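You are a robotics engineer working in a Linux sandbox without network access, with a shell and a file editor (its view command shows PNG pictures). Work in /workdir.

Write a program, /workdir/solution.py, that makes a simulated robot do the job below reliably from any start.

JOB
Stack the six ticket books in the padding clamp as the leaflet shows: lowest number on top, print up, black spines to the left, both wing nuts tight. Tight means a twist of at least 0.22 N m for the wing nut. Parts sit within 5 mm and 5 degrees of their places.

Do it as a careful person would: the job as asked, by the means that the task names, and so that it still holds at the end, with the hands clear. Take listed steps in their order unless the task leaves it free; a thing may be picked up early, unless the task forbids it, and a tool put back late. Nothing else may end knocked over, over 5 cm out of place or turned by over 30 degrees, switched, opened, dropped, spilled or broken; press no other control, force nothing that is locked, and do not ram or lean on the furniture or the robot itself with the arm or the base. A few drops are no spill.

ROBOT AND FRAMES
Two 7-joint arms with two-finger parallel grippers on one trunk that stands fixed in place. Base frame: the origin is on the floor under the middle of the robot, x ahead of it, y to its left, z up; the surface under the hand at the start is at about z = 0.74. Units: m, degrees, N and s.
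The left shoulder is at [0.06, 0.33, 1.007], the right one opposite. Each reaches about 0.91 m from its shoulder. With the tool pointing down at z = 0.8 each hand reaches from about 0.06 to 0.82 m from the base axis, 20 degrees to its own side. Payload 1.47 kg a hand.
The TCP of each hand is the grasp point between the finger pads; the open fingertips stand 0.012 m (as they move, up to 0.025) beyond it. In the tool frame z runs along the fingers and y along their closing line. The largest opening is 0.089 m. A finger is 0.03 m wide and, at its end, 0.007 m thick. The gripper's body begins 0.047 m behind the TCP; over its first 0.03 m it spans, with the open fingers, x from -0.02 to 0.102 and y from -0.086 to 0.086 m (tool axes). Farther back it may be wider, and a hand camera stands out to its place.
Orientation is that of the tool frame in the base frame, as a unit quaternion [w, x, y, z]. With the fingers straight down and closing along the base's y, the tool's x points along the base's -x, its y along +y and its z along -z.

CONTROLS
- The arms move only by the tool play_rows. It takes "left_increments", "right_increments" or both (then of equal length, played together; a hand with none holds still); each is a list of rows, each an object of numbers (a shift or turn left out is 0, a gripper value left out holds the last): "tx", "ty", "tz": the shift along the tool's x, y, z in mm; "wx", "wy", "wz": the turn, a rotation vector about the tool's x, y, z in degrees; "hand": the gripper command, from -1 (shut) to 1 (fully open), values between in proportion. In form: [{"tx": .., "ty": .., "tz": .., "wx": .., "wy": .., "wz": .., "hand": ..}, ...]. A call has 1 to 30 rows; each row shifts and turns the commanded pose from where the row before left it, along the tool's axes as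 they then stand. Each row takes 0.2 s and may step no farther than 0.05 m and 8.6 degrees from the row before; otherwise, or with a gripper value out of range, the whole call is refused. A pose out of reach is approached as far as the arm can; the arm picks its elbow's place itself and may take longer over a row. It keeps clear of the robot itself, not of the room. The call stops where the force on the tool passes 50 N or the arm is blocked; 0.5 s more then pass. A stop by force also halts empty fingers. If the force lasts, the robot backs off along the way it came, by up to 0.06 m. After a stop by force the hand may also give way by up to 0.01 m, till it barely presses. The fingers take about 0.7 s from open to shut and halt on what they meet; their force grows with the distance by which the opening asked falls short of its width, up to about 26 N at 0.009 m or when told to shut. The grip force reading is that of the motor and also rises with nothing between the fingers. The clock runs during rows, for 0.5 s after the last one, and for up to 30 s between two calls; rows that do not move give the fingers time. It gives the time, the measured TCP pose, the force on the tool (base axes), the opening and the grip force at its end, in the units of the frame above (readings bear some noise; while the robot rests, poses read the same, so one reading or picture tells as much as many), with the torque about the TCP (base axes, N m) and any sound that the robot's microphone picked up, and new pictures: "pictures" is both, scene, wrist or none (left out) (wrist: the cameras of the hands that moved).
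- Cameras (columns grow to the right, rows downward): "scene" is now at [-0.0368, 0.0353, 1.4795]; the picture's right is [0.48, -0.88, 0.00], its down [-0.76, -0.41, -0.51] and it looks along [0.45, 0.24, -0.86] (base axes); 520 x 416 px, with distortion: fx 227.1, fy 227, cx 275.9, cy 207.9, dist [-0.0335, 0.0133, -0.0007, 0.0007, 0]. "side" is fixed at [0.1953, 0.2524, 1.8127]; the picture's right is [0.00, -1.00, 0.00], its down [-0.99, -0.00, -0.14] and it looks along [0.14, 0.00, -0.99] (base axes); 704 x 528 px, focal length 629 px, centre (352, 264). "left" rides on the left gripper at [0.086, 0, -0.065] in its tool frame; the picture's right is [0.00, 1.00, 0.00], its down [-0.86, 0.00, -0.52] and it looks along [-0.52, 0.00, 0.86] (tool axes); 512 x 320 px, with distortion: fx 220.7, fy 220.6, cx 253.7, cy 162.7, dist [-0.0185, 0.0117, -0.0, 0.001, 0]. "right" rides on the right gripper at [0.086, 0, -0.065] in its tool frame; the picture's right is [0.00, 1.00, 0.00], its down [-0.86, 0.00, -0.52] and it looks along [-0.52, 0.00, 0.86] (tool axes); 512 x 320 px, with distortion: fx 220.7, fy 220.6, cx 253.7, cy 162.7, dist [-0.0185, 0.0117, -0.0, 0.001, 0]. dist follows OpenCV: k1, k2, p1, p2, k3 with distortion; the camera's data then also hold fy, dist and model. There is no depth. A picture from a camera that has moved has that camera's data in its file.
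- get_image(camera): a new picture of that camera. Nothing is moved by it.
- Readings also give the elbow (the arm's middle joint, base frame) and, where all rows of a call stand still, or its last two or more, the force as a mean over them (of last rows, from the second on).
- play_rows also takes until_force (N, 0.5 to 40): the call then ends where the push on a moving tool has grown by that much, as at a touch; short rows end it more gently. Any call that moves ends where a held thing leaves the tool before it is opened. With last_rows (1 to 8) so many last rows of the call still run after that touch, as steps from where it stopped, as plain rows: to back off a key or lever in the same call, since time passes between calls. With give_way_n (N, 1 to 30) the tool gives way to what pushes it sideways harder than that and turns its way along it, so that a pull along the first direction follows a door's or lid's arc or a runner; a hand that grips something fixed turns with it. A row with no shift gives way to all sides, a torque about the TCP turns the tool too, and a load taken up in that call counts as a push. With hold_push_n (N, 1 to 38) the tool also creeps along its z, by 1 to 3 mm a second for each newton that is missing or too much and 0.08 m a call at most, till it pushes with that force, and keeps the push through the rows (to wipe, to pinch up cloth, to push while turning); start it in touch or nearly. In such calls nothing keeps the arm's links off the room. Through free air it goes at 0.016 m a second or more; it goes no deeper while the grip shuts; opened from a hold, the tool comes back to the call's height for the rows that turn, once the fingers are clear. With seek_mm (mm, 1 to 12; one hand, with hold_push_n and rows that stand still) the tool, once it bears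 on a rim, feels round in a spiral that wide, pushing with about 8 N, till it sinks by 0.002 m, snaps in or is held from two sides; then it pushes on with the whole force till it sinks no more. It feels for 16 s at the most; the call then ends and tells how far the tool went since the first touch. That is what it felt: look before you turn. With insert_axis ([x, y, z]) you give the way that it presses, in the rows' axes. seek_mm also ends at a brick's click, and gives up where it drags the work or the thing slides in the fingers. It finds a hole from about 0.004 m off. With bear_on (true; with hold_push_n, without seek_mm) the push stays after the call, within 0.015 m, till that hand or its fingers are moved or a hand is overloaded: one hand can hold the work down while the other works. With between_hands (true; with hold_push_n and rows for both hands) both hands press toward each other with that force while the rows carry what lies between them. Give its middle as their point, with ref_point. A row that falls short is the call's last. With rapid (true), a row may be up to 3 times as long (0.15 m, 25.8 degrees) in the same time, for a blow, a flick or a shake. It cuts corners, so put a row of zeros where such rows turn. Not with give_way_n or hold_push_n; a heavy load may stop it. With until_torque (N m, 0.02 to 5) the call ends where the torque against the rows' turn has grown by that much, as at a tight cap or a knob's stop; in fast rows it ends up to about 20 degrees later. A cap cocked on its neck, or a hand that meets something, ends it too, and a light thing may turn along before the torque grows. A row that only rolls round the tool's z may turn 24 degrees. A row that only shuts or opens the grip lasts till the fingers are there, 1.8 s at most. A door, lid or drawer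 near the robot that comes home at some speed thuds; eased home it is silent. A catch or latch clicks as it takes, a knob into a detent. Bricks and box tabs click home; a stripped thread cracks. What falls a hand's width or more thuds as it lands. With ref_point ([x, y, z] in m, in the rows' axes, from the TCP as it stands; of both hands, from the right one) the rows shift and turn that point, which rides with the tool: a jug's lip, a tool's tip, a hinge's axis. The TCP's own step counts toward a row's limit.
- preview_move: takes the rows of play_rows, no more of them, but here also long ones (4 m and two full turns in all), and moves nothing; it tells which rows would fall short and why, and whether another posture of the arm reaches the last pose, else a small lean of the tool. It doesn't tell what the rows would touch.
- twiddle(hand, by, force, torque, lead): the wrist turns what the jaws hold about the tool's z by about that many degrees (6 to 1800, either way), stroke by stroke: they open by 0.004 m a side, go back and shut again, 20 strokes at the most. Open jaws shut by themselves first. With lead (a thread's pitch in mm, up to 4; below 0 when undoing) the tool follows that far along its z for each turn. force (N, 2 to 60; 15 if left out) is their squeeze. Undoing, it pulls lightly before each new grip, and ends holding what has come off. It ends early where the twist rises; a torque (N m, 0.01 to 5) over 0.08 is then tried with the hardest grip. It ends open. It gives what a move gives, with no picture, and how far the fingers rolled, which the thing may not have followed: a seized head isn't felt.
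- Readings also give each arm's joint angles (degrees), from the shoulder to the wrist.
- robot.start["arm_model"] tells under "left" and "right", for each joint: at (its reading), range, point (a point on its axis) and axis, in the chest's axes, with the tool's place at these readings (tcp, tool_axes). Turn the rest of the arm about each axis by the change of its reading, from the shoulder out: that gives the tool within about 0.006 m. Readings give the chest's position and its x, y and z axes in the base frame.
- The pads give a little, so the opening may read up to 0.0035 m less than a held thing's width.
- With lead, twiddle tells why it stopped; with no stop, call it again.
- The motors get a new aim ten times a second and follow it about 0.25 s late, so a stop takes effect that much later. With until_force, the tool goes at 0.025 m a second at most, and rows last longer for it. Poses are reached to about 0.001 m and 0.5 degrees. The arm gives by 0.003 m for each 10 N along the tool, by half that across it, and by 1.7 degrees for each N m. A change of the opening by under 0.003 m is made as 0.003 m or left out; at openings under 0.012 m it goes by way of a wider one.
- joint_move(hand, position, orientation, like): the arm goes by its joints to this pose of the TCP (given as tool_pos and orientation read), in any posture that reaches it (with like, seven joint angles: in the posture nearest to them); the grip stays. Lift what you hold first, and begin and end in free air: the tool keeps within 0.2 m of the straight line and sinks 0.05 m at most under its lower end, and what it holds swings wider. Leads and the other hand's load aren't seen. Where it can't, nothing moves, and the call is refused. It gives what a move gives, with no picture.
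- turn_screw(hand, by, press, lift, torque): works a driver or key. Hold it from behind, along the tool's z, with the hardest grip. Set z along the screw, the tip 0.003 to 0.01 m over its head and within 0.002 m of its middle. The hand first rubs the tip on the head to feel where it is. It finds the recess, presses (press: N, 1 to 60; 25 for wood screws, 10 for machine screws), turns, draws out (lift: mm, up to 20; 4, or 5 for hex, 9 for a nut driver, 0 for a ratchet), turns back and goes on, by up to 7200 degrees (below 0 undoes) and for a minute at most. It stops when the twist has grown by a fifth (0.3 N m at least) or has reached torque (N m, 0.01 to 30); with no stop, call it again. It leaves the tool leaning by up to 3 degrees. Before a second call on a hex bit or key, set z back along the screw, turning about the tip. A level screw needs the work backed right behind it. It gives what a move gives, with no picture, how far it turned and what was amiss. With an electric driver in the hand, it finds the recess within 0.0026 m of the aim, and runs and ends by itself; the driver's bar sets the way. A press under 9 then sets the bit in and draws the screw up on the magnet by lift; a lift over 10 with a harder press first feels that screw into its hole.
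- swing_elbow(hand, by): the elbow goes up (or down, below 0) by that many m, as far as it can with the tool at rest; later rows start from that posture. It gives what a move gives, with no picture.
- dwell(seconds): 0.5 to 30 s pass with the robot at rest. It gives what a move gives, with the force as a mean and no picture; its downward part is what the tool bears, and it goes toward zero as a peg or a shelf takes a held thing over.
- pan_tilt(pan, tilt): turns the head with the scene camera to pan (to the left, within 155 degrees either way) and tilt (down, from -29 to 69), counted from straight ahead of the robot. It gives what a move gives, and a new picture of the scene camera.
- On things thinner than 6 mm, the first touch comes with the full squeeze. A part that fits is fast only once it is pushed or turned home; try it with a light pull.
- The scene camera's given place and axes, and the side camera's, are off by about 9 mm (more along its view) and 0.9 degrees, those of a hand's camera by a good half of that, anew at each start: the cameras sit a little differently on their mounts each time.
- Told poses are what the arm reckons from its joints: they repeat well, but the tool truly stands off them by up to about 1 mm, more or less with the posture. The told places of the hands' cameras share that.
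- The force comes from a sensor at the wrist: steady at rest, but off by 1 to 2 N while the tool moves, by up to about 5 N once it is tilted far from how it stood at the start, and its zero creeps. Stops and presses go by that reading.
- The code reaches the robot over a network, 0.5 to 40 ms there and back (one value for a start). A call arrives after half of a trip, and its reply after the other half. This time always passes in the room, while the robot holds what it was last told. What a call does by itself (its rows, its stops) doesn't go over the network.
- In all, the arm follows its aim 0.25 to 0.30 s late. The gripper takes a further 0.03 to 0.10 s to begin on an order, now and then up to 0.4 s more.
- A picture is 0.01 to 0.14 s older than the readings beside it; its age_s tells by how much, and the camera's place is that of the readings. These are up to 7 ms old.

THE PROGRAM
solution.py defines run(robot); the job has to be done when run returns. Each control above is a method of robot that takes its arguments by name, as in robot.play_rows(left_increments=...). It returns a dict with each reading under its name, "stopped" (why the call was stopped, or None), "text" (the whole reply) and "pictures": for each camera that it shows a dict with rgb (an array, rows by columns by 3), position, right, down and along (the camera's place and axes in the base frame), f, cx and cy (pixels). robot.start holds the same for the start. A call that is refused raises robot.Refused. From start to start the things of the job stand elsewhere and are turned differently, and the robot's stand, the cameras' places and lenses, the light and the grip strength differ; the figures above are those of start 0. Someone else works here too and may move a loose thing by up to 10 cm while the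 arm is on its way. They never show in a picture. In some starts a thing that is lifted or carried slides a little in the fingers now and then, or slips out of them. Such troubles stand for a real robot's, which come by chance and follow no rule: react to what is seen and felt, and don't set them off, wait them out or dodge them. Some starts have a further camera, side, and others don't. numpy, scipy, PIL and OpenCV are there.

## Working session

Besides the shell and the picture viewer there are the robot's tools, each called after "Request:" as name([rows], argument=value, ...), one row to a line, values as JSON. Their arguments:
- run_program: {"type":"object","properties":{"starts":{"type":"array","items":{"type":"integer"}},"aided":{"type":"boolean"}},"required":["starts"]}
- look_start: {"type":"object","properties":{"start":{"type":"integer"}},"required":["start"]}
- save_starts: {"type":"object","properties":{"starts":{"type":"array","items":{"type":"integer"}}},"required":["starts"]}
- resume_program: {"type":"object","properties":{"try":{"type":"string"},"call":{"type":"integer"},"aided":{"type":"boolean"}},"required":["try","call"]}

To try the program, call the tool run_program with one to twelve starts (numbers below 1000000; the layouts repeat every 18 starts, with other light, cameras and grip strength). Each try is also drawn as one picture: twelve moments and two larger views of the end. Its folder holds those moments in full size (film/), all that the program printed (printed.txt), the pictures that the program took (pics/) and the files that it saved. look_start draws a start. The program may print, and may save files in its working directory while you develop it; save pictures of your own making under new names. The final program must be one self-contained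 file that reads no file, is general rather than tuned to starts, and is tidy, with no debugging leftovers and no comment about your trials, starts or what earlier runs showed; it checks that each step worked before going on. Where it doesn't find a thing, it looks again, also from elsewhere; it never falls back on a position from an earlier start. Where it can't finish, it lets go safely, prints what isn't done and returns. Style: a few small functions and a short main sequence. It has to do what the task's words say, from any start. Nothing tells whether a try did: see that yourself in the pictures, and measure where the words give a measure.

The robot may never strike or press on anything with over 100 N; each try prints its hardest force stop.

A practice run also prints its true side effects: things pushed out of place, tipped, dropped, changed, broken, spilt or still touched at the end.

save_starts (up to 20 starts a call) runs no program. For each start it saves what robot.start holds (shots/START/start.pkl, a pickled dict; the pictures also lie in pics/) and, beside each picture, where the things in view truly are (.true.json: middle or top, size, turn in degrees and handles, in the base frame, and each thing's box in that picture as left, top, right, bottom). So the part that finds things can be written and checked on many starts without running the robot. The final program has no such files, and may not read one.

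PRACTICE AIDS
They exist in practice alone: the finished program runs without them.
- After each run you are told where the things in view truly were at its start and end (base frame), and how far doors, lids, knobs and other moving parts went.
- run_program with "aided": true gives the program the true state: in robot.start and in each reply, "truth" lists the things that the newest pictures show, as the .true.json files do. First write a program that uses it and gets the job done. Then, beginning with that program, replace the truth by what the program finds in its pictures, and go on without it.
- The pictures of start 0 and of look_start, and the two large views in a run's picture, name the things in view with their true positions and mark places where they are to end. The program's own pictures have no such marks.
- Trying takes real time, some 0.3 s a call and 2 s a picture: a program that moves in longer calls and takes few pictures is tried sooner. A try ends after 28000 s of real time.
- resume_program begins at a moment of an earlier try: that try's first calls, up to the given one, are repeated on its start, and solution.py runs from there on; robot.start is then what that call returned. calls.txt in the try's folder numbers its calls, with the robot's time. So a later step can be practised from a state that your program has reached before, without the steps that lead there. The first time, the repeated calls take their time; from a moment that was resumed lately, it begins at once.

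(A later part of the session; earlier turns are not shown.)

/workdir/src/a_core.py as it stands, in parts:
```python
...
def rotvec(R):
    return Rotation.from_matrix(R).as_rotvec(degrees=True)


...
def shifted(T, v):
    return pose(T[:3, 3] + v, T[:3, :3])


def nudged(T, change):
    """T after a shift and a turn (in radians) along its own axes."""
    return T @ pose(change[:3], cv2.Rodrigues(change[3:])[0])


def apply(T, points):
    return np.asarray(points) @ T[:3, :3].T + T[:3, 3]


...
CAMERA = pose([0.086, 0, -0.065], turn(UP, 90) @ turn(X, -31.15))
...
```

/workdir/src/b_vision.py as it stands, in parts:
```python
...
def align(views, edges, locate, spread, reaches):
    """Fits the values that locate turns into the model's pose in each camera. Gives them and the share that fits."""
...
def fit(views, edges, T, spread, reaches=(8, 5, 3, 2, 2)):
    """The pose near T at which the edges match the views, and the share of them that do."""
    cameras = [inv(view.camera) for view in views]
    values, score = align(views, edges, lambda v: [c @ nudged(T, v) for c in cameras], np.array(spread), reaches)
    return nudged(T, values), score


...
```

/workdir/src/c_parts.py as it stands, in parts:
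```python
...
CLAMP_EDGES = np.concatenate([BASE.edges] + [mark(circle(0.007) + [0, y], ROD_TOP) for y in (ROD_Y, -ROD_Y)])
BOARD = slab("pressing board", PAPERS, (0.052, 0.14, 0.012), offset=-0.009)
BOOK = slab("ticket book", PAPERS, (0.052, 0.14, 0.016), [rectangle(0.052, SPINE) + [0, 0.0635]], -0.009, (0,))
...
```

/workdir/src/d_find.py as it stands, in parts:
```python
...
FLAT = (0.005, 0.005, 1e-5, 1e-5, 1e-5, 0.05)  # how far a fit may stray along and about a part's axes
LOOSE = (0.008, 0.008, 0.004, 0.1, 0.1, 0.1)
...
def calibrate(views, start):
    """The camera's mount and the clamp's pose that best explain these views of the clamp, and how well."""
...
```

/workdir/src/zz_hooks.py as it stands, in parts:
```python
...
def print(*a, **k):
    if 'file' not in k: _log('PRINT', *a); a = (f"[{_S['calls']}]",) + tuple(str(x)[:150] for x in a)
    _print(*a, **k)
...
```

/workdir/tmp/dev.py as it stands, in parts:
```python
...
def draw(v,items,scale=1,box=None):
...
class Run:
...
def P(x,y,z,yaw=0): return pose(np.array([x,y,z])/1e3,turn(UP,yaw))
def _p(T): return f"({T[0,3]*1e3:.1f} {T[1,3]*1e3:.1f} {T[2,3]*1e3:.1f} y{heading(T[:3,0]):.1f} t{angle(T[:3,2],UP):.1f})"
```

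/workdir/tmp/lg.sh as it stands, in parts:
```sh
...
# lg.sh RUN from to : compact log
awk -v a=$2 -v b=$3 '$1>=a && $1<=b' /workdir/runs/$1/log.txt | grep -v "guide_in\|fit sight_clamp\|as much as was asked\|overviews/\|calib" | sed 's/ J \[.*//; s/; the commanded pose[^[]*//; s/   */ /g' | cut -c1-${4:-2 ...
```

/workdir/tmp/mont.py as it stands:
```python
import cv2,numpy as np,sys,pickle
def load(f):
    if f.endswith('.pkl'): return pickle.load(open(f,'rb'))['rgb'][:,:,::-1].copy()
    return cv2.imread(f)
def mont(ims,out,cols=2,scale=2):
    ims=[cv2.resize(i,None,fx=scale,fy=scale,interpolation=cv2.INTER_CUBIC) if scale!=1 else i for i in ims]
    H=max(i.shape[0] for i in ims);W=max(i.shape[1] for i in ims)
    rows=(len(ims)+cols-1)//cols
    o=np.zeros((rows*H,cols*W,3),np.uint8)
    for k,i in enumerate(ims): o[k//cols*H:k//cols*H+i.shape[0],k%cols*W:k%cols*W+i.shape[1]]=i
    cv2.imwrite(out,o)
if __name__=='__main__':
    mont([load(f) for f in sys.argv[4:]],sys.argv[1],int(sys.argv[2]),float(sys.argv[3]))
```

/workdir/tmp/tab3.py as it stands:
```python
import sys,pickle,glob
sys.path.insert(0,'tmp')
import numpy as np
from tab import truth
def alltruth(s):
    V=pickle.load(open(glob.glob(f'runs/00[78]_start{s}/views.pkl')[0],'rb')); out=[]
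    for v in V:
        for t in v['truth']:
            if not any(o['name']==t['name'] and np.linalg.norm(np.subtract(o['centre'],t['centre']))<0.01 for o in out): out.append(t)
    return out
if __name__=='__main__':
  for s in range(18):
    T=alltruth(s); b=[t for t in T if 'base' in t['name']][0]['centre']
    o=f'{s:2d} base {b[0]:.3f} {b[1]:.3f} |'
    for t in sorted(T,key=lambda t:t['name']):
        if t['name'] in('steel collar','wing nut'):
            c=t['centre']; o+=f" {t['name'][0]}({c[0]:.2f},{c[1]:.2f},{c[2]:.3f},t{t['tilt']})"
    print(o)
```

View /workdir/runs/035_start68/film.png

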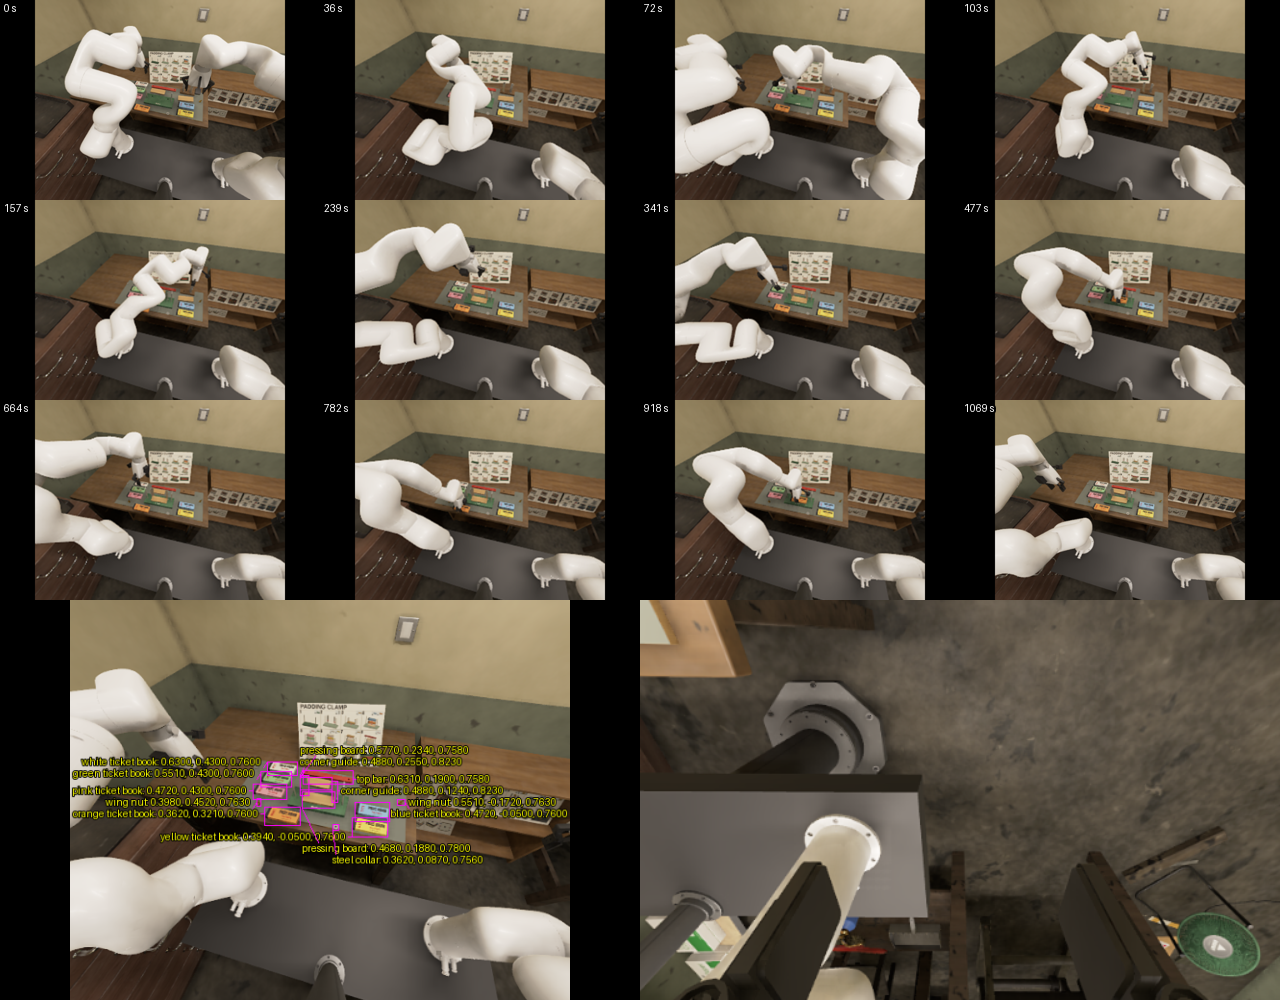

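```bash
cd /workdir && for d in runs/035_* runs/033_*; do echo -n "${d: -2} "; python - "$d" <<'EOF'
import sys,re,numpy as np
L=open(sys.argv[1]+'/log.txt').read().split('\n')
cal=[l.split('calib')[1].strip() for l in L if ' calib ' in l]
z={'left':[],'right':[]};side=None;slab=False
for l in L:
    if ' plan ' in l: slab=('book' in l or 'board' in l or 'bar' in l); side='left' if ' left ' in l else 'right'
    if 'fit take' in l and slab: z[side].append(float(l.split('(')[1].split()[2])-752)
best=[max(cal[i:i+5],key=lambda s:float(s.split()[-1])) for i in range(0,len(cal),5)]
print(' | '.join(re.sub(r'\s+',' ',b) for b in best), {k:np.round(np.median(v),1) for k,v in z.items() if v})
EOF
done
```

```text
55 [-1.9 0.5 -5.2] (417.2 140.4 752.0 y0.4 t0.0) 0.80 | [ 4.7 0.6 -5.7] (416.8 139.6 752.0 y0.1 t0.0) 0.78 {'left': np.float64(0.5)}
62 [ 4.6 4.7 -0.4] (365.9 238.8 752.0 y-0.3 t0.0) 0.72 | [ 8.4 -0.9 -9.8] (367.8 240.7 752.0 y0.1 t0.0) 0.78 {'left': np.float64(-0.5)}
65 [-0. 1.8 -5.6] (468.0 239.3 752.0 y0.0 t0.0) 0.82 | [ 2.1 -3.3 -4.8] (467.2 240.3 752.0 y-0.4 t0.0) 0.84 {'left': np.float64(1.4)}
66 [ 1.1 -5.8 3.4] (367.3 289.2 752.0 y-0.0 t0.0) 0.79 | [ 2.1 -1.5 -6.9] (366.8 289.5 752.0 y0.1 t0.0) 0.78 {'left': np.float64(-0.2), 'right': np.float64(0.3)}
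67 [-7.3 -3.8 2.7] (415.7 290.0 752.0 y0.1 t0.0) 0.81 | [ 1.1 1.1 -7.5] (416.4 290.4 752.0 y0.2 t0.0) 0.82 {'left': np.float64(0.4)}
68 [ 4.6 -3.2 -11. ] (467.4 190.3 752.0 y-0.3 t0.0) 0.81 | [-1.5 2.9 1.4] (467.4 189.3 752.0 y-0.1 t0.0) 0.77 {'left': np.float64(2.6)}
69 [-7.7 -1.4 4.3] (417.0 189.9 752.0 y-0.2 t0.0) 0.83 | [-10.1 -3. 9.2] (417.1 189.9 752.0 y-0.2 t0.0) 0.85 {'left': np.float64(1.2)}
70 [ 0.5 -2.4 -2.5] (368.0 241.0 752.0 y-0.2 t0.0) 0.81 | [1.3 2. 5.9] (366.9 239.5 752.0 y0.0 t0.0) 0.79 {'left': np.float64(1.2)}
71 [ 5. -0.7 0.3] (417.7 90.2 752.0 y0.3 t0.0) 0.79 | [-2.9 0.1 1.9] (416.9 90.3 752.0 y0.2 t0.0) 0.80 {'left': np.float64(0.9), 'right': np.float64(0.1)}
72 [-4.4 -1.1 6.5] (367.2 240.4 752.0 y-0.1 t0.0) 0.84 | [ 0.7 -1.6 -4.7] (367.0 240.2 752.0 y0.2 t0.0) 0.80 {'left': np.float64(0.6)}
73 [-2.2 -3.3 2.1] (416.6 139.9 752.0 y0.7 t0.0) 0.76 | [ 4.1 -1.1 0.6] (417.6 139.7 752.0 y0.0 t0.0) 0.73 {'left': np.float64(0.4), 'right': np.float64(1.4)}
74 [ 5.2 -4. -3.8] (366.6 138.2 752.0 y-0.4 t0.0) 0.81 | [ 0.9 -0.1 0.6] (366.9 139.5 752.0 y0.0 t0.0) 0.76 {'left': np.float64(0.7)}
54 [-0.1 -3.3 2.2] (367.2 239.8 752.0 y0.0 t0.0) 0.75 | [-1.3 -3.3 -3.4] (367.1 240.0 752.0 y0.0 t0.0) 0.76 {'left': np.float64(0.9)}
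55 [-2.3 0.3 -5.2] (417.2 140.4 752.0 y0.2 t0.0) 0.81 | [ 4.3 0.9 -5.8] (417.0 139.6 752.0 y0.1 t0.0) 0.78 {'left': np.float64(0.7)}
56 [5.4 1.3 1.2] (367.5 140.3 752.0 y0.3 t0.0) 0.82 | [1.7 0.8 3.5] (367.4 139.8 752.0 y-0.0 t0.0) 0.73 {'left': np.float64(0.3)}
57 [-13.1 -1.4 9. ] (417.1 190.6 752.0 y-0.4 t0.0) 0.77 | [-0.1 2.4 -6.6] (417.4 190.2 752.0 y-0.2 t0.0) 0.79 {'left': np.float64(1.3)}
58 [-0.9 -3.8 -0.5] (466.7 89.7 752.0 y0.1 t0.0) 0.82 | [-1.1 -0.1 1.6] (467.6 89.6 752.0 y0.1 t0.0) 0.78 {'left': np.float64(0.8), 'right': np.float64(-0.4)}
59 [ 1.6 -2.3 -0.4] (417.6 239.9 752.0 y0.1 t0.0) 0.78 | [-1.6 1.1 7.9] (417.2 241.0 752.0 y-0.2 t0.0) 0.79 {'left': np.float64(0.7)}
60 [ 3.1 -0.3 -4. ] (367.4 189.7 752.0 y-0.1 t0.0) 0.75 | [4. 4.6 6.9] (367.0 190.2 752.0 y-0.1 t0.0) 0.75 {'left': np.float64(1.4)}
61 [-8.3 5.2 6.2] (367.2 239.3 752.0 y0.1 t0.0) 0.79 | [ 4.5 -4.2 -1.7] (367.3 239.6 752.0 y0.0 t0.0) 0.79 {'left': np.float64(0.5)}
62 [ 4.4 5. -0.5] (366.0 238.7 752.0 y-0.4 t0.0) 0.72 | [ 8.3 -0.6 -9.9] (367.7 240.7 752.0 y0.0 t0.0) 0.79 {'left': np.float64(0.2)}
63 [ 6.2 4. -10.1] (416.9 190.0 752.0 y0.0 t0.0) 0.82 | [ 8.6 3.1 -4.5] (417.0 190.0 752.0 y0.1 t0.0) 0.82 {'left': np.float64(0.5)}
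64 [ 0. -2.1 5. ] (467.2 190.3 752.0 y0.2 t0.0) 0.79 | [-0.8 5.1 -2.8] (468.0 189.8 752.0 y-0.0 t0.0) 0.73 {'left': np.float64(1.7), 'right': np.float64(-1.0)}
65 [-0.1 1.7 -5.6] (468.0 239.3 752.0 y0.2 t0.0) 0.82 | [ 2.3 -3.5 -4.6] (467.3 240.4 752.0 y-0.4 t0.0) 0.84 {'left': np.float64(1.7)}
```

```bash
cd /workdir && grep -n "STEP tighten" runs/035_start73/log.txt runs/035_start74/log.txt; awk '/STEP tighten/{on=1} on' runs/035_start74/log.txt | grep "best_fit\|fit tighten\|TRUTH\| wind \|view \|STOP" | sed 's/ J \[.*//; s/; the commanded pose[^[]*//; s/   */ /g' | cut -c1-220 | head -90
```

```text
runs/035_start73/log.txt:394: 486  935.4 STEP tighten
runs/035_start74/log.txt:395: 493  929.6 STEP tighten
 495 931.5 view 113 sight_nut/tighten left yaw -0 lean 0 [ 359.2 246.8 1022.8]
 495 931.5 fit tighten (367.3 246.7 920.5 y-2.9 t0.1) 0.77
 525 983.6 wind 6 False yaw -131
 527 988.6 TRUTH orange(366 139 794 -90 0) wing(367 248 927 60 0)
 528 988.6 view 114 sight_nut/tighten left yaw -0 lean 0 [ 357.6 29.7 1021.7]
 528 988.6 fit tighten (365.9 30.5 919.0 y61.0 t0.2) 0.73
 559 1045.3 wind 6 False yaw -160
 562 1051.6 TRUTH wing(367 32 926 35 0)
 563 1051.6 view 115 sight_nut/tighten left yaw -0 lean 0 [ 360.2 246. 1023.1]
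 563 1051.6 fit tighten (367.4 246.6 917.4 y60.3 t0.2) 0.73
 589 1098.2 wind 5 False yaw -131
 591 1103.2 TRUTH blue(365 139 810 -92 0) green(366 139 826 -90 0) pink(366 139 842 -90 0) white(365 139 873 -90 0) pressing(366 140 887 -90 0) top(366 139 899 -90 0) steel(367 33 910 16 0) steel(366 247 909 12 0) wing(3
 592 1103.2 view 116 sight_nut/tighten left yaw -0 lean 0 [ 357.9 30.1 1022.5]
 592 1103.2 fit tighten (366.2 30.8 916.0 y34.4 t0.1) 0.73
 607 1129.5 wind 3 False yaw -160
 610 1135.9 TRUTH pink(366 139 841 -90 0) yellow(366 138 857 -90 0) steel(366 33 910 16 0) steel(366 247 909 11 0) wing(367 32 925 -144 0)
 611 1135.9 view 117 sight_nut/tighten left yaw 0 lean 0 [ 359.8 245.6 1023.2]
 611 1135.9 fit tighten (367.7 246.6 915.3 y61.6 t0.1) 0.65
 621 1155.4 STOP left stopped in row 9 (left hand): the torque grew by the amount asked[0.3669, 0.246, 0.9523] F [-0.3, 0.4, 0.5] w 0.0115
 634 1168.6 wind 2 True yaw -131
 636 1173.5 TRUTH corner(389 74 824 -90 1) corner(391 205 823 -1 0) orange(367 139 794 -91 0) blue(367 140 809 -92 0) green(367 139 825 -91 1) pink(368 139 841 -91 1) yellow(367 139 857 -91 1) white(367 139 873 -90 1) pr
 637 1173.5 view 118 sight_nut/tighten left yaw -0 lean 0 [ 356.6 30. 1022.2]
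 637 1173.5 fit tighten (366.1 30.7 914.0 y34.3 t0.1) 0.69
 642 1182.8 wind 1 False yaw -161
 645 1189.1 TRUTH corner(388 74 824 -90 1) green(367 139 825 -91 0) pink(368 139 841 -91 0) yellow(367 139 857 -91 0) white(367 139 873 -90 0) pressing(367 140 886 -91 0) top(368 140 898 -91 0) steel(366 33 909 15 0) ste
 646 1189.1 view 119 sight_nut/tighten left yaw 0 lean 0 [ 359.9 246.4 1022.7]
 646 1189.1 fit tighten (367.7 246.7 917.6 y83.4 t0.1) 0.44
 648 1191.2 view 120 sight_nut/tighten left yaw -0 lean 0 [ 406.1 137.9 1020.6]
 650 1193.7 view 121 sight_nut/tighten left yaw 45 lean 0 [ 364.9 240.3 1022.1]
 650 1193.7 fit tighten (370.7 246.8 914.3 y65.2 t0.1) 0.64
 654 1199.3 STOP left stopped in row 3 (left hand): the torque grew by the amount asked[0.3684, 0.2442, 0.9521] F [-4.3, -7.0, 0.8] w 0.0157
 656 1201.8 wind 1 True yaw 42
 657 1204.2 TRUTH corner(385 76 824 -92 1) corner(391 206 823 -3 0) orange(366 141 794 -93 0) blue(365 141 809 -94 0) green(366 141 825 -92 0) pink(367 141 841 -92 0) yellow(366 140 857 -92 0) white(365 141 873 -92 0) pr
 658 1204.2 view 122 sight_nut/tighten left yaw -0 lean 1 [ 358.7 33.2 1020.2]
 658 1204.2 fit tighten (366.0 31.1 920.2 y39.3 t0.2) 0.54
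 672 1231.8 STOP left stopped in row 6 (left hand): the torque grew by the amount asked[0.3642, 0.0296, 0.9561] F [-0.5, 0.4, 0.7] w 0.0115
 693 1253.0 wind 6 False yaw -114
 695 1257.5 TRUTH corner(386 76 824 -92 0) corner(391 206 823 -2 0) orange(366 141 793 -92 0) blue(366 141 809 -94 0) pink(367 141 840 -92 0) yellow(366 140 856 -92 0) white(366 141 872 -92 0) pressing(366 141 780 -93 0)
 696 1257.5 view 123 sight_nut/tighten left yaw -0 lean 1 [ 365.9 246.9 1021.7]
 696 1257.5 fit tighten (370.9 247.8 911.3 y63.7 t0.4) 0.62
 701 1264.6 STOP left stopped in row 3 (left hand): the torque grew by the amount asked[0.3705, 0.2467, 0.9492] F [-1.7, -2.2, 0.9] w 0.015
 703 1267.2 wind 1 True yaw 43
 704 1269.5 TRUTH blue(366 142 809 -94 0) wing(372 250 922 -116 0)
 705 1269.5 view 124 sight_nut/tighten left yaw -1 lean 0 [ 354.7 32.1 1021.1]
 705 1269.5 fit tighten (366.1 31.3 919.1 y65.4 t0.3) 0.49
 710 1276.7 STOP left stopped in row 3 (left hand): the torque grew by the amount asked[0.3615, 0.0306, 0.9582] F [-5.9, 1.5, 5.0] w 0.0129
 711 1277.7 STOP left stopped in row 1 (left hand): the held thing left the tool[0.3651, 0.0299, 0.959] F [-0.5, 0.8, 0.8] w 0.0115
 731 1299.2 wind 6 False yaw 10
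 732 1301.3 TRUTH corner(392 206 823 -2 0) yellow(367 140 856 -92 0) wing(364 34 923 60 0)
 733 1301.3 view 125 sight_nut/tighten left yaw -1 lean 2 [ 359.3 251.2 1010. ]
 733 1301.3 fit tighten (370.9 247.4 911.3 y62.0 t0.3) 0.54
 738 1308.4 STOP left stopped in row 3 (left hand): the torque grew by the amount asked[0.3694, 0.2453, 0.949] F [-3.0, -4.1, 0.8] w 0.0147
 740 1311.0 wind 1 True yaw 43
 741 1313.4 TRUTH yellow(366 141 856 -92 0) wing(364 34 923 59 0)
 742 1313.4 view 126 sight_nut/tighten left yaw -0 lean 0 [ 358.9 32.9 1020.7]
 742 1313.4 fit tighten (366.0 31.8 918.3 y58.1 t0.5) 0.58
 746 1319.6 STOP left stopped in row 3 (left hand): the torque grew by the amount asked[0.365, 0.0329, 0.9589] F [0.6, 1.4, 6.1] w 0.0115
 762 1337.4 wind 6 True yaw 17
 763 1339.6 TRUTH orange(367 141 793 -92 0) green(367 141 825 -92 0) pressing(367 142 886 -92 0) steel(372 249 908 9 0)
 764 1339.6 view 127 sight_nut/tighten left yaw -0 lean 1 [ 365.4 253.6 1000.6]
 764 1339.6 fit tighten (370.9 247.4 911.4 y61.5 t0.3) 0.52
 769 1346.8 STOP left stopped in row 3 (left hand): the torque grew by the amount asked[0.3694, 0.2449, 0.9493] F [-4.1, -7.4, 1.3] w 0.015
 771 1349.4 wind 1 True yaw 41
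 772 1351.6 TRUTH corner(381 77 824 -94 0) corner(391 207 823 -4 0) orange(363 143 793 -94 0) blue(363 144 809 -96 0) green(363 143 825 -94 0) pink(364 143 840 -94 0) yellow(364 142 856 -94 0) white(363 143 872 -94 0) pr
 773 1351.6 view 128 sight_nut/tighten left yaw -0 lean 0 [ 359.1 33.4 1020.9]
 773 1351.6 fit tighten (366.3 30.5 917.7 y13.5 t0.1) 0.48
 777 1357.6 STOP left stopped in row 7 (left hand): the torque grew by the amount asked[0.3654, 0.0321, 0.9545] F [-2.3, 4.0, 2.4] w 0.0119
 798 1379.0 wind 5 False yaw -118
 800 1383.7 TRUTH corner(374 71 824 -83 0) corner(361 201 823 6 0) orange(345 133 793 -84 0) blue(345 133 809 -85 0) green(345 133 825 -84 0) pink(346 133 840 -84 0) yellow(345 132 856 -84 0) white(345 133 872 -83 0) pre
 801 1383.7 view 129 sight_nut/tighten left yaw 0 lean 1 [ 365.8 247.2 1022.3]
 801 1383.7 fit tighten (370.7 245.9 916.5 y-2.9 t0.1) 0.33
 803 1385.6 view 130 sight_nut/tighten left yaw 0 lean 1 [ 409.3 138.8 1020.8]
 805 1388.4 view 131 sight_nut/tighten left yaw 45 lean 0 [ 365.7 241. 1022.4]
 805 1388.4 fit tighten (370.3 246.9 914.8 y118.6 t0.1) 0.29
 807 1391.0 view 132 sight_nut/tighten left yaw 45 lean 0 [ 396.7 167. 1020. ]
 810 1395.5 view 133 sight_nut/tighten left yaw -45 lean 0 [ 364.9 252.6 1022.6]
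 810 1395.5 fit tighten (370.6 246.5 917.4 y16.0 t0.0) 0.14
 812 1397.6 view 134 sight_nut/tighten left yaw -45 lean 0 [ 396.4 110.9 1019.7]
```

```bash
cd /workdir && cat tmp/dev.py tmp/show.py tmp/t50.py; grep "calib\|view [0-9] " runs/035_start68/log.txt | sed 's/ J \[.*//' | head -30
```

```text
import sys,pickle,glob,types,time
sys.path.insert(0,'/workdir/tmp')
exec(''.join(open(f).read() for f in sorted(glob.glob('/workdir/src/[a-z]_*.py'))))
from tab3 import alltruth
from mont import mont
np.set_printoptions(precision=2,suppress=True,linewidth=200)
def mkview(d,mount=CAMERA):
    return View(d['pic'],types.SimpleNamespace(get=lambda n:d['tcp'],mount=mount,opening=d['width']))
def loadv(pat):
    D=pickle.load(open(sorted(glob.glob('/workdir/runs/'+pat+'/views.pkl'))[-1],'rb')); return [mkview(d,d.get('mount',CAMERA)) for d in D],D
def draw(v,items,scale=1,box=None):
    im=v.image[:,:,::-1].clip(0,255).astype(np.uint8).copy(); o=np.zeros(2)
    if box is not None:
        c=v.project(np.array(box[0])); im=cv2.getRectSubPix(im,(box[1],box[1]),tuple(c.tolist())); o=c-(box[1]-1)/2
    im=cv2.resize(im,None,fx=scale,fy=scale,interpolation=cv2.INTER_CUBIC)
    for edges,T in items:
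        P,q,n,w=v.find_edges(edges,inv(v.camera)@T,2)
        if len(P):
          for p in (v.project(apply(T,P))-o+0.5)*scale-0.5: cv2.circle(im,tuple(np.round(p*16).astype(int).tolist()),10,(255,0,255),-1,cv2.LINE_AA,4)
    return im
def fitshape(views,make,T,spread,shape0,sspread,reaches=(5,3,2,2,2,2)):
    """fits pose and shape parameters; make(p) must keep the sample count"""
    x=np.zeros(6+len(shape0)); sp=np.r_[spread,sspread]; shape0=np.array(shape0,float); E0=make(shape0)
    dE=[(make(shape0+1e-6*e)-E0)/1e-6 for e in np.eye(len(shape0))]
    def model(x): return E0+sum(d*p for d,p in zip(dE,x[6:]))
    for reach in reaches:
        E=model(x); F=[]
        for v in views:
            P,q,n,w=v.find_edges(E,inv(v.camera)@nudged(T,x[:6]),reach); idx=[int(np.argmin(((E[:,0]-p)**2).sum(1))) for p in P]; F.append((idx,q,n,w))
        def res(x): E=model(x); Tn=nudged(T,x[:6]); return np.concatenate([((v.project(apply(Tn,E[i,0]))-q)*n).sum(1) for v,(i,q,n,w) in zip(views,F)])
        W=np.concatenate([f[3] for f in F]); r=res(x); J=np.stack([res(x+1e-3*c)-r for c in np.diag(sp)],1)*1e3; st=0*x
        for _ in range(4):
            A=J.T*W/(1+((r+J@st)/(reach/4))**2); st=-np.linalg.solve(A@J+np.eye(len(x)),A@r+x/sp)
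        x=x+st*sp
    return nudged(T,x[:6]),shape0+x[6:],(W*np.exp(-res(x)**2)).mean()
def loadall(f):
    out=[]; f=open(f,'rb')
    while True:
        try: out.append(pickle.load(f))
        except EOFError: return out
class Run:
    def __init__(s,name):
        s.dir=sorted(glob.glob(f'/workdir/runs/{name}'))[-1]; s.D={d['n']:d for d in loadall(s.dir+'/views.pks')}
        try: s.S=loadall(s.dir+'/states.pks')
        except OSError: s.S=[]
    def rgb(s,n): return cv2.imdecode(s.D[n]['pic']['rgb'],1)
    def __getitem__(s,n):
        d=s.D[n]; return mkview(dict(d,pic=dict(d['pic'],rgb=s.rgb(n))),d['mount'])
def P(x,y,z,yaw=0): return pose(np.array([x,y,z])/1e3,turn(UP,yaw))
def _p(T): return f"({T[0,3]*1e3:.1f} {T[1,3]*1e3:.1f} {T[2,3]*1e3:.1f} y{heading(T[:3,0]):.1f} t{angle(T[:3,2],UP):.1f})"
from dev import *
r=Run(sys.argv[1]); ns=list(map(int,sys.argv[2:])); ims=[]
for n in ns:
    im=r.rgb(n)[:,:,::-1].copy(); cv2.putText(im,f"{n} {r.D[n]['tag'][:30]}",(4,14),0,.45,(0,255,255),1); ims.append(im)
mont(ims,'tmp/a.png',2 if len(ns)<=4 else 3,1.5 if len(ns)<=4 else 1)
from dev import *
from dev import _p
def bench(r,si):
    B=Bench.__new__(Bench); B.__dict__.update(r.S[si]['bench']); B.arms=[]; B.items=[]
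    for d in r.S[si]['arms']:
        a=Arm.__new__(Arm); a.__dict__.update(d); B.arms.append(a)
    B.active=B.arms[0]; return B
if __name__=='__main__':
    r=Run('032_start46'); B=bench(r,10); print(_p(B.mat))
    for n in (83,87,91,96,104,125): print(n,_p(fit([r[n]],MAT.edges,B.mat,FLAT)[0]),fit([r[n]],MAT.edges,B.mat,FLAT)[1])
    views=[r[n] for n in (84,85,86)]
    print('close',_p(fit(views,MAT.edges,B.mat,FLAT)[0]))
    B.mat=fit([r[83]],MAT.edges,B.mat,FLAT)[0]
    T,s=find_attitude(views,COLLAR,np.array([.595,.59,.754])); print(_p(T),s,middle(COLLAR,T))
    for p in sorted(B.options(Item(COLLAR,T,views),[]),key=lambda p:p.cost)[:6]:
        tool=T@inv(p.held); print(f'{p.cost:.1f}',p.arm.side,_p(tool),B.effort(p.arm,tool),B.hindrance(tool,p.pinch.opening,B.obstacles(middle(COLLAR,T))))
   5   12.6    view 1 overviews/survey left yaw -0 lean 28 [ 437.3  139.7 1135.5]
   8   18.5    view 2 views_around/measure_mount left yaw 60 lean 25 [ 445.3  151.5 1008.4]
  12   26.1    view 3 views_around/measure_mount left yaw -120 lean 0 [ 448.5  155.4 1009.4]
  15   30.8    view 4 views_around/measure_mount left yaw -60 lean 50 [ 378.4  349.3 1078.1]
  21   41.2    view 5 views_around/measure_mount left yaw 120 lean 0 [ 448.   230.8 1009.9]
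  21   41.2       calib [  4.6  -3.2 -10.9] (467.4 190.3 752.0 y-0.3 t0.0) 0.80
  21   41.2       calib [  4.3  -3.5 -11.2] (467.4 190.3 752.0 y-0.3 t0.0) 0.80
  21   41.2       calib [  4.6  -3.2 -11. ] (467.4 190.3 752.0 y-0.3 t0.0) 0.81
  21   41.2       calib [  4.4  -3.4 -11.1] (467.4 190.3 752.0 y-0.3 t0.0) 0.80
  21   41.2       calib [  4.7  -3.1 -10.9] (467.4 190.3 752.0 y-0.3 t0.0) 0.80
  25   52.6    view 6 views_around/measure_mount right yaw 90 lean 50 [468.4  58.6 968.7]
  30   61.9    view 7 views_around/measure_mount right yaw -90 lean 0 [ 467.7  147.  1009.8]
  33   66.7    view 8 views_around/measure_mount right yaw -6 lean 47 [ 298.7  186.8 1073. ]
  38   75.3    view 9 views_around/measure_mount right yaw 180 lean 0 [ 424.5  190.1 1009.3]
  38   75.3       calib [-1.5  2.9  1.4] (467.4 189.3 752.0 y-0.1 t0.0) 0.77
  38   75.3       calib [-1.4  2.8  1.5] (467.4 189.3 752.0 y-0.1 t0.0) 0.77
  38   75.3       calib [-1.5  2.8  1.5] (467.3 189.3 752.0 y-0.2 t0.0) 0.77
  38   75.3       calib [-1.5  2.8  1.4] (467.4 189.3 752.0 y-0.1 t0.0) 0.77
  38   75.3       calib [-1.5  2.8  1.4] (467.4 189.3 752.0 y-0.1 t0.0) 0.77
```

```bash
cd /workdir && cat > tmp/t70.py <<'EOF'
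from dev import *
from dev import _p
r=Run('035_start68'); vs=[r[n] for n in (2,3,4,5)]
m,c,s=calibrate(vs,P(467,190,752)); print((m-CAMERA)[:3,3]*1e3,rotvec(CAMERA[:3,:3].T@m[:3,:3]),_p(c),s)
for v in vs: v.camera=v.tool@m
mont([draw(v,[(CLAMP_EDGES,c)],3,(apply(c,[0,0,.05]),260)) for v in vs],'tmp/a.png',2,1)
for k in range(4):
    m2,c2,s=calibrate(vs[:k]+vs[k+1:],c); print(k,(m2-CAMERA)[:3,3]*1e3,rotvec(CAMERA[:3,:3].T@m2[:3,:3]),_p(c2),s)
for v in vs: T,s=fit([v],CLAMP_EDGES,c,LOOSE,(3,2,2)); print(_p(T),s)
EOF
python tmp/t70.py
```

```text
[  4.56  -3.26 -10.96] [-0.19  0.3   0.17] (467.4 190.3 752.0 y-0.3 t0.0) 0.8046229024543636
0 [  3.77  -3.53 -11.79] [-0.04  0.32  0.19] (467.5 190.2 752.0 y-0.3 t0.0) 0.7960977248293628
1 [  5.33  -3.39 -10.52] [-0.3   0.3  -0.08] (467.2 190.6 752.0 y-0.0 t0.0) 0.8062692001563646
2 [  4.59  -1.76 -10.75] [-0.23  0.03  0.46] (467.6 190.3 752.0 y-0.7 t0.0) 0.8238270490483728
3 [  4.67  -3.12 -11.22] [-0.17  0.28  0.28] (467.3 190.1 752.0 y-0.4 t0.0) 0.8119342835807194
(467.4 190.3 753.0 y-0.3 t0.4) 0.899383147479561
(467.8 190.0 751.5 y-0.3 t0.2) 0.8340825017417552
(467.6 189.6 749.6 y-0.2 t0.4) 0.8041449585877385
(467.7 190.6 751.8 y-0.4 t0.3) 0.8077993695851903
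```

View /workdir/tmp/a.png

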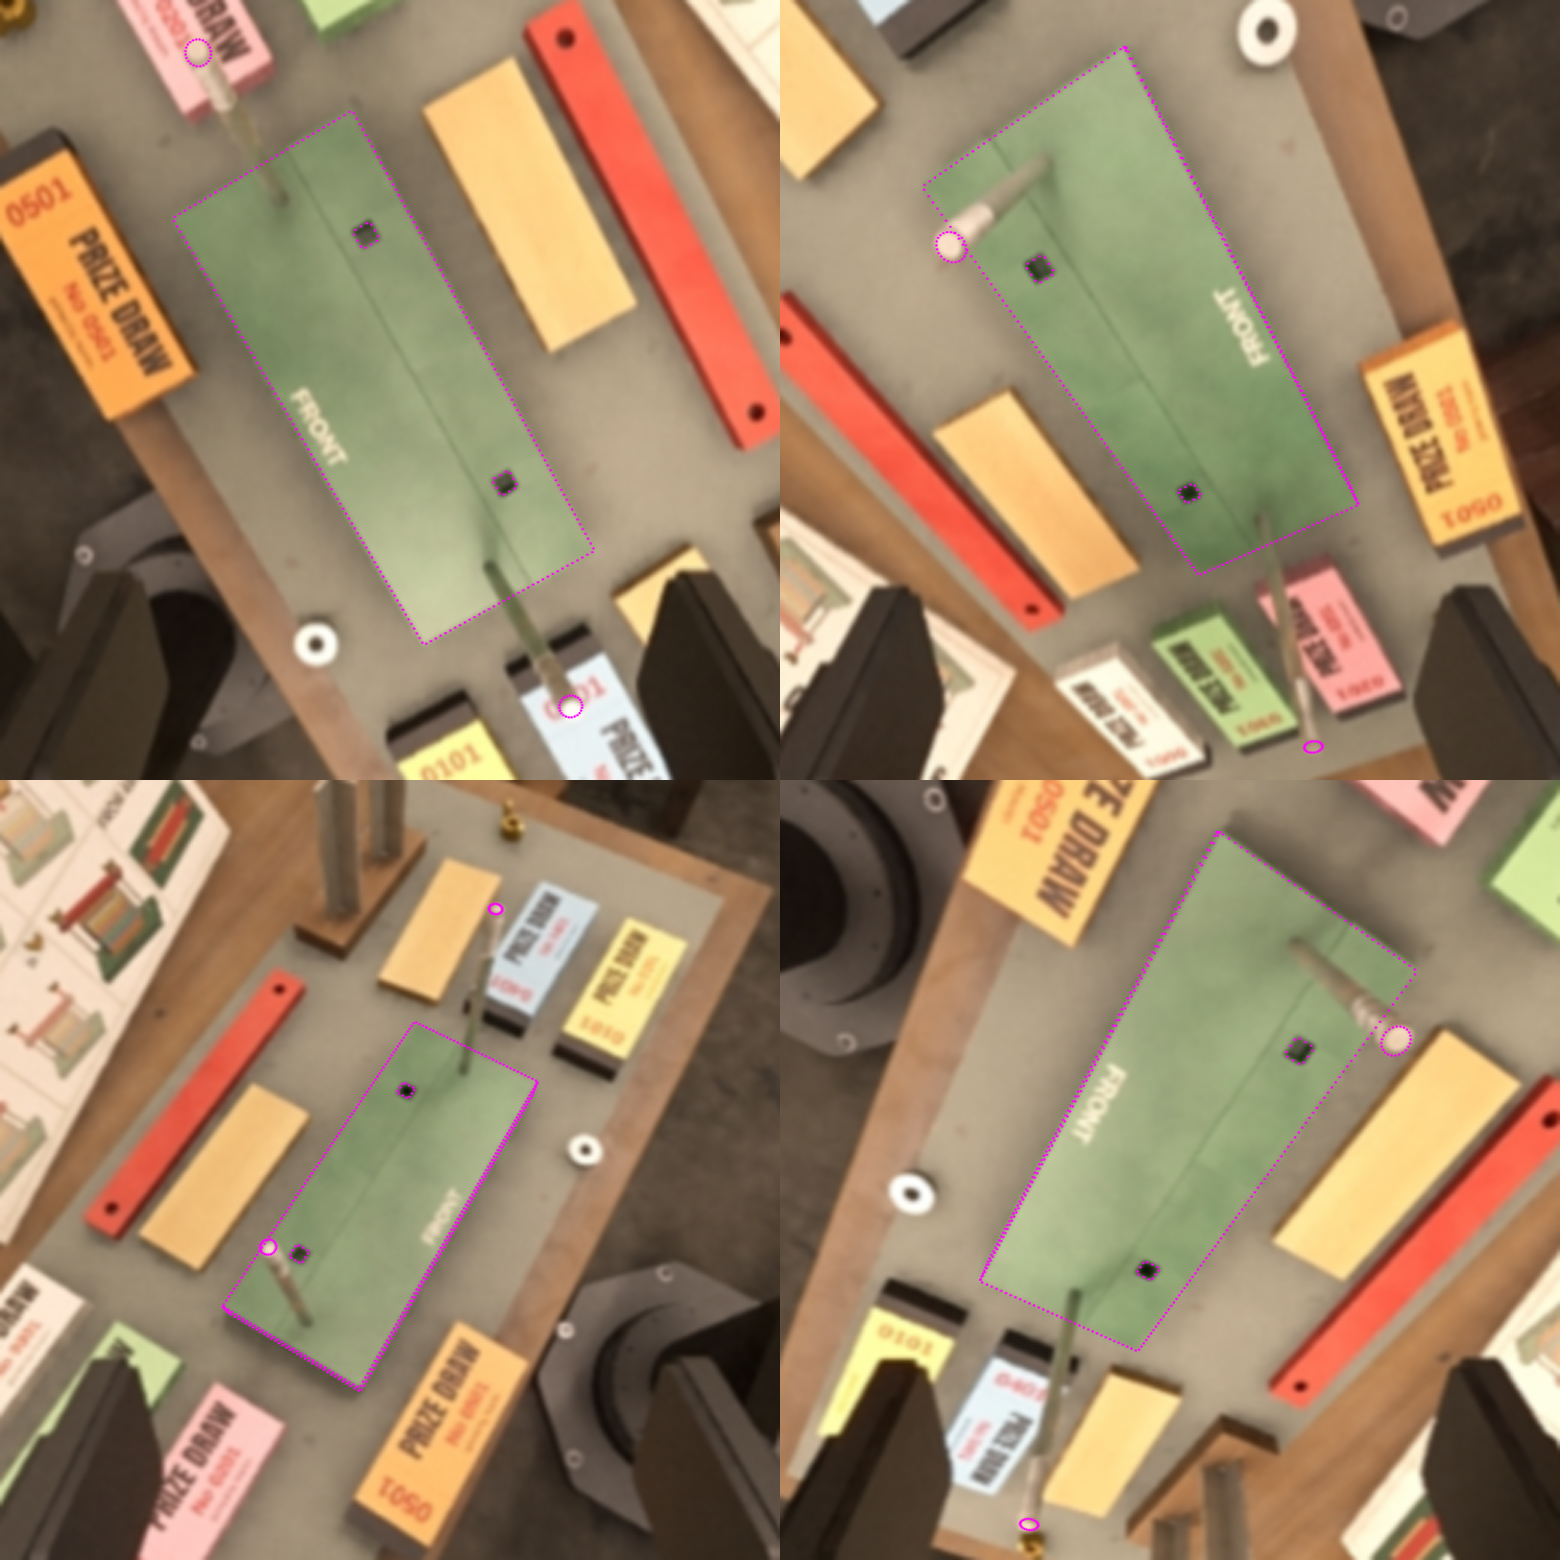

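```bash
cd /workdir && nproc && cat > tmp/t71.py <<'EOF'
from dev import *
from dev import _p
import re
from multiprocessing import Pool
def job(name):
    r=Run(name); ns=[n for n,d in r.D.items() if 'measure_mount' in d['tag'] and d['side']=='left'][-4:]
    vs=[r[n] for n in ns]; c0=r.S[0]['bench']['clamp']
    L=open(r.dir+'/log.txt').read().split('\n'); takes=[]; kind=None
    for l in L:
        if ' plan ' in l: kind=BOOK if 'book' in l else BOARD if 'board' in l else None
        if 'view' in l and ' take/' in l: n=int(l.split('view')[1].split()[0]) if ' left ' in l else None
        if 'fit take' in l and kind and n: v=[float(x) for x in re.findall(r'-?\d+\.\d*',l.split('take')[1])]; takes.append((n,kind,P(*v[:4])))
    tv=[r[n] for n,_,_ in takes[:6]]; f0=vs[0].focal.copy(); out=[]
    for k in (0.98,0.99,1,1.01,1.02):
        for v in vs+tv: v.focal=f0*k
        m,c,s=calibrate(vs,c0); zs=[]
        for v,(n,kind,T) in zip(tv,takes):
            v.camera=v.tool@m; zs.append(fit([v],kind.edges,T,LOOSE)[0][2,3]*1e3-752)
        out.append(f"{s:.3f}/{np.median(zs):+.1f}")
    return name[-2:]+' '+' '.join(out)+f' f {f0[0]:.1f}'
with Pool(4) as p:
    for o in p.imap(job,[d.split('/')[-1] for d in sorted(glob.glob('runs/035_*')+glob.glob('runs/033_start5[6-9]')+glob.glob('runs/033_start6[0134]'))]): print(o)
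EOF
OMP_NUM_THREADS=1 python tmp/t71.py
```

```text
2
56 0.808/-2.1 0.823/-0.9 0.823/+0.4 0.818/+2.2 0.813/+4.0 f 220.7
57 0.765/-1.6 0.768/-0.3 0.770/+1.1 0.764/+2.6 0.761/+4.0 f 220.7
58 0.815/-2.1 0.822/-0.8 0.815/+0.7 0.803/+2.3 0.790/+3.9 f 220.7
59 0.789/-1.7 0.792/-0.5 0.783/+0.7 0.777/+2.4 0.770/+3.8 f 220.7
60 0.765/-1.8 0.761/-0.5 0.751/+1.4 0.746/+3.2 0.733/+4.9 f 220.7
61 0.793/-1.9 0.799/-0.6 0.791/+0.7 0.772/+2.3 0.760/+3.9 f 220.7
63 0.833/-1.9 0.833/-0.5 0.822/+0.8 0.807/+2.6 0.793/+4.2 f 220.7
64 0.798/-1.5 0.795/+0.1 0.794/+2.0 0.785/+3.5 0.767/+5.2 f 220.7
55 0.801/-1.9 0.804/-0.6 0.800/+0.9 0.789/+2.4 0.774/+4.1 f 220.7
62 0.734/-2.6 0.733/-1.4 0.718/-0.1 0.702/+1.8 0.690/+3.6 f 220.7
65 0.817/-1.5 0.820/-0.0 0.816/+1.8 0.808/+3.8 0.796/+5.5 f 220.7
66 0.787/-2.2 0.794/-1.0 0.787/+0.3 0.773/+1.8 0.758/+3.3 f 220.7
67 0.809/-1.0 0.817/+0.3 0.812/+1.5 0.798/+3.1 0.787/+4.7 f 220.7
68 0.832/+0.0 0.821/+1.3 0.805/+3.0 0.795/+5.1 0.780/+6.9 f 220.7
69 0.833/-1.7 0.831/-0.3 0.827/+1.4 0.818/+3.1 0.804/+4.6 f 220.7
70 0.824/-1.7 0.821/-0.3 0.812/+1.2 0.800/+2.9 0.787/+4.9 f 220.7
71 0.796/-1.5 0.798/-0.2 0.791/+1.0 0.775/+2.6 0.762/+4.3 f 220.7
72 0.846/-1.9 0.849/-0.5 0.840/+0.8 0.829/+2.6 0.815/+4.5 f 220.7
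73 0.757/-2.0 0.768/-0.7 0.766/+0.7 0.759/+2.1 0.746/+3.6 f 220.7
74 0.805/-2.1 0.813/-0.6 0.814/+0.7 0.806/+2.2 0.803/+4.1 f 220.7
```

```bash
cd /workdir && cat > tmp/t72.py <<'EOF'
from dev import *
from dev import _p
import re
from multiprocessing import Pool
def calib(views, start, mode):
    def locate(values):
        mount, clamp = nudged(CAMERA, values[:6]), nudged(start, values[6:12])
        if mode==1: S=np.diag([1+values[12],1+values[13],1,1])
        if mode==2: S=np.diag([1+values[12],1+values[12],1,1])
        if mode==0: S=np.eye(4)
        if mode==3: return [np.diag([1+values[12],1+values[12],1,1])@inv(view.tool @ mount) @ shifted(clamp, error) for view, error in zip(views, values[14:].reshape(-1, 3))]
        return [inv(view.tool @ mount) @ shifted(clamp, error) @ S for view, error in zip(views, values[14:].reshape(-1, 3))]
    spread = np.r_[0.004, 0.004, 0.007, [0.01] * 3, np.multiply(FLAT, 2), 0.01, 0.01, [0.0003] * 3 * len(views)]
    values, score = align(views, CLAMP_EDGES, locate, spread, (14, 10, 7, 5, 3, 2, 2))
    return nudged(CAMERA, values[:6]), nudged(start, values[6:12]), score, values[12:14]
def job(name):
    r=Run(name); ns=[n for n,d in r.D.items() if 'measure_mount' in d['tag'] and d['side']=='left'][-4:]
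    vs=[r[n] for n in ns]; c0=r.S[0]['bench']['clamp']
    L=open(r.dir+'/log.txt').read().split('\n'); takes=[]; kind=None
    for l in L:
        if ' plan ' in l: kind=BOOK if 'book' in l else BOARD if 'board' in l else None
        if 'view' in l and ' take/' in l: n=int(l.split('view')[1].split()[0]) if ' left ' in l else None
        if 'fit take' in l and kind and n: v=[float(x) for x in re.findall(r'-?\d+\.\d*',l.split('take')[1])]; takes.append((n,kind,P(*v[:4])))
    tv=[r[n] for n,_,_ in takes[:6]]; out=[]
    for mode in (0,1,2,3):
        m,c,s,k=calib(vs,c0,mode); zs=[]
        for v,(n,kind,T) in zip(tv,takes):
            v.camera=v.tool@m; zs.append(fit([v],kind.edges,T,LOOSE)[0][2,3]*1e3-752)
        out.append(f"{s:.3f}/{np.median(zs):+.1f}({k[0]*100:+.1f},{k[1]*100:+.1f})")
    return name[-2:]+' '+' '.join(out)
with Pool(2) as p:
    for o in p.imap(job,[d.split('/')[-1] for d in sorted(glob.glob('runs/035_*')+glob.glob('runs/033_start5[6-9]')+glob.glob('runs/033_start6[0134]'))]): print(o)
EOF
OMP_NUM_THREADS=1 python tmp/t72.py
```

```text
56 0.823/+0.4(+0.0,+0.0) 0.825/-1.0(-0.6,-0.6) 0.824/-1.2(-0.7,+0.0) 0.824/-1.6(-0.8,+0.0)
57 0.770/+1.1(+0.0,+0.0) 0.767/+0.8(-0.3,-0.1) 0.771/+0.4(-0.3,+0.0) 0.770/+0.3(-0.3,+0.0)
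58 0.815/+0.7(+0.0,+0.0) 0.822/-0.8(-0.5,-0.6) 0.823/-0.8(-0.5,+0.0) 0.819/-0.6(-0.5,+0.0)
59 0.783/+0.7(+0.0,+0.0) 0.796/-1.2(-1.0,-0.6) 0.792/-1.3(-0.7,+0.0) 0.792/-1.8(-0.9,+0.0)
60 0.751/+1.4(+0.0,+0.0) 0.770/-1.4(-1.1,-0.8) 0.767/-1.7(-1.0,+0.0) 0.763/-2.4(-1.3,+0.0)
61 0.791/+0.7(+0.0,+0.0) 0.797/-0.8(-0.6,-0.6) 0.797/-0.9(-0.6,+0.0) 0.797/-1.2(-0.7,+0.0)
63 0.822/+0.8(+0.0,+0.0) 0.840/-0.9(-1.0,-0.5) 0.803/-2.8(-1.3,+0.0) 0.835/-2.5(-1.3,+0.0)
64 0.794/+2.0(+0.0,+0.0) 0.796/+0.3(-0.8,-0.4) 0.792/+1.6(-0.1,+0.0) 0.798/-2.2(-1.4,+0.0)
55 0.800/+0.9(+0.0,+0.0) 0.800/-0.2(-0.4,-0.4) 0.802/-0.3(-0.5,+0.0) 0.800/-1.2(-0.8,+0.0)
62 0.718/-0.1(+0.0,+0.0) 0.732/-1.9(-0.9,-0.7) 0.732/-2.0(-0.8,+0.0) 0.733/-2.9(-1.1,+0.0)
65 0.816/+1.8(+0.0,+0.0) 0.840/-0.7(-1.2,-0.5) 0.823/-1.1(-1.0,+0.0) 0.821/-1.4(-1.0,+0.0)
66 0.787/+0.3(+0.0,+0.0) 0.796/-1.3(-0.7,-0.7) 0.797/-1.5(-0.7,+0.0) 0.792/-1.6(-0.8,+0.0)
67 0.812/+1.5(+0.0,+0.0) 0.819/+0.3(-0.7,-0.4) 0.816/+0.2(-0.5,+0.0) 0.817/-0.4(-0.8,+0.0)
68 0.805/+3.0(+0.0,+0.0) 0.828/-0.4(-1.5,-1.0) 0.819/-1.3(-1.5,+0.0) 0.832/-2.6(-2.0,+0.0)
69 0.827/+1.4(+0.0,+0.0) 0.840/-0.7(-1.0,-0.6) 0.831/-1.1(-0.9,+0.0) 0.832/-0.4(-0.7,+0.0)
70 0.812/+1.2(+0.0,+0.0) 0.825/-0.7(-1.0,-0.5) 0.817/-1.0(-0.7,+0.0) 0.822/-2.4(-1.3,+0.0)
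71 0.791/+1.0(+0.0,+0.0) 0.801/-0.2(-0.7,-0.5) 0.799/-0.4(-0.6,+0.0) 0.798/-0.8(-0.7,+0.0)
72 0.840/+0.8(+0.0,+0.0) 0.852/-0.9(-0.8,-0.6) 0.849/-1.0(-0.7,+0.0) 0.849/-1.5(-0.9,+0.0)
73 0.766/+0.7(+0.0,+0.0) 0.769/+0.1(-0.1,-0.3) 0.765/-0.1(-0.3,+0.0) 0.766/+0.2(-0.2,+0.0)
74 0.814/+0.7(+0.0,+0.0) 0.816/-0.5(-0.5,-0.5) 0.816/-0.7(-0.5,+0.0) 0.814/-0.9(-0.6,+0.0)
```

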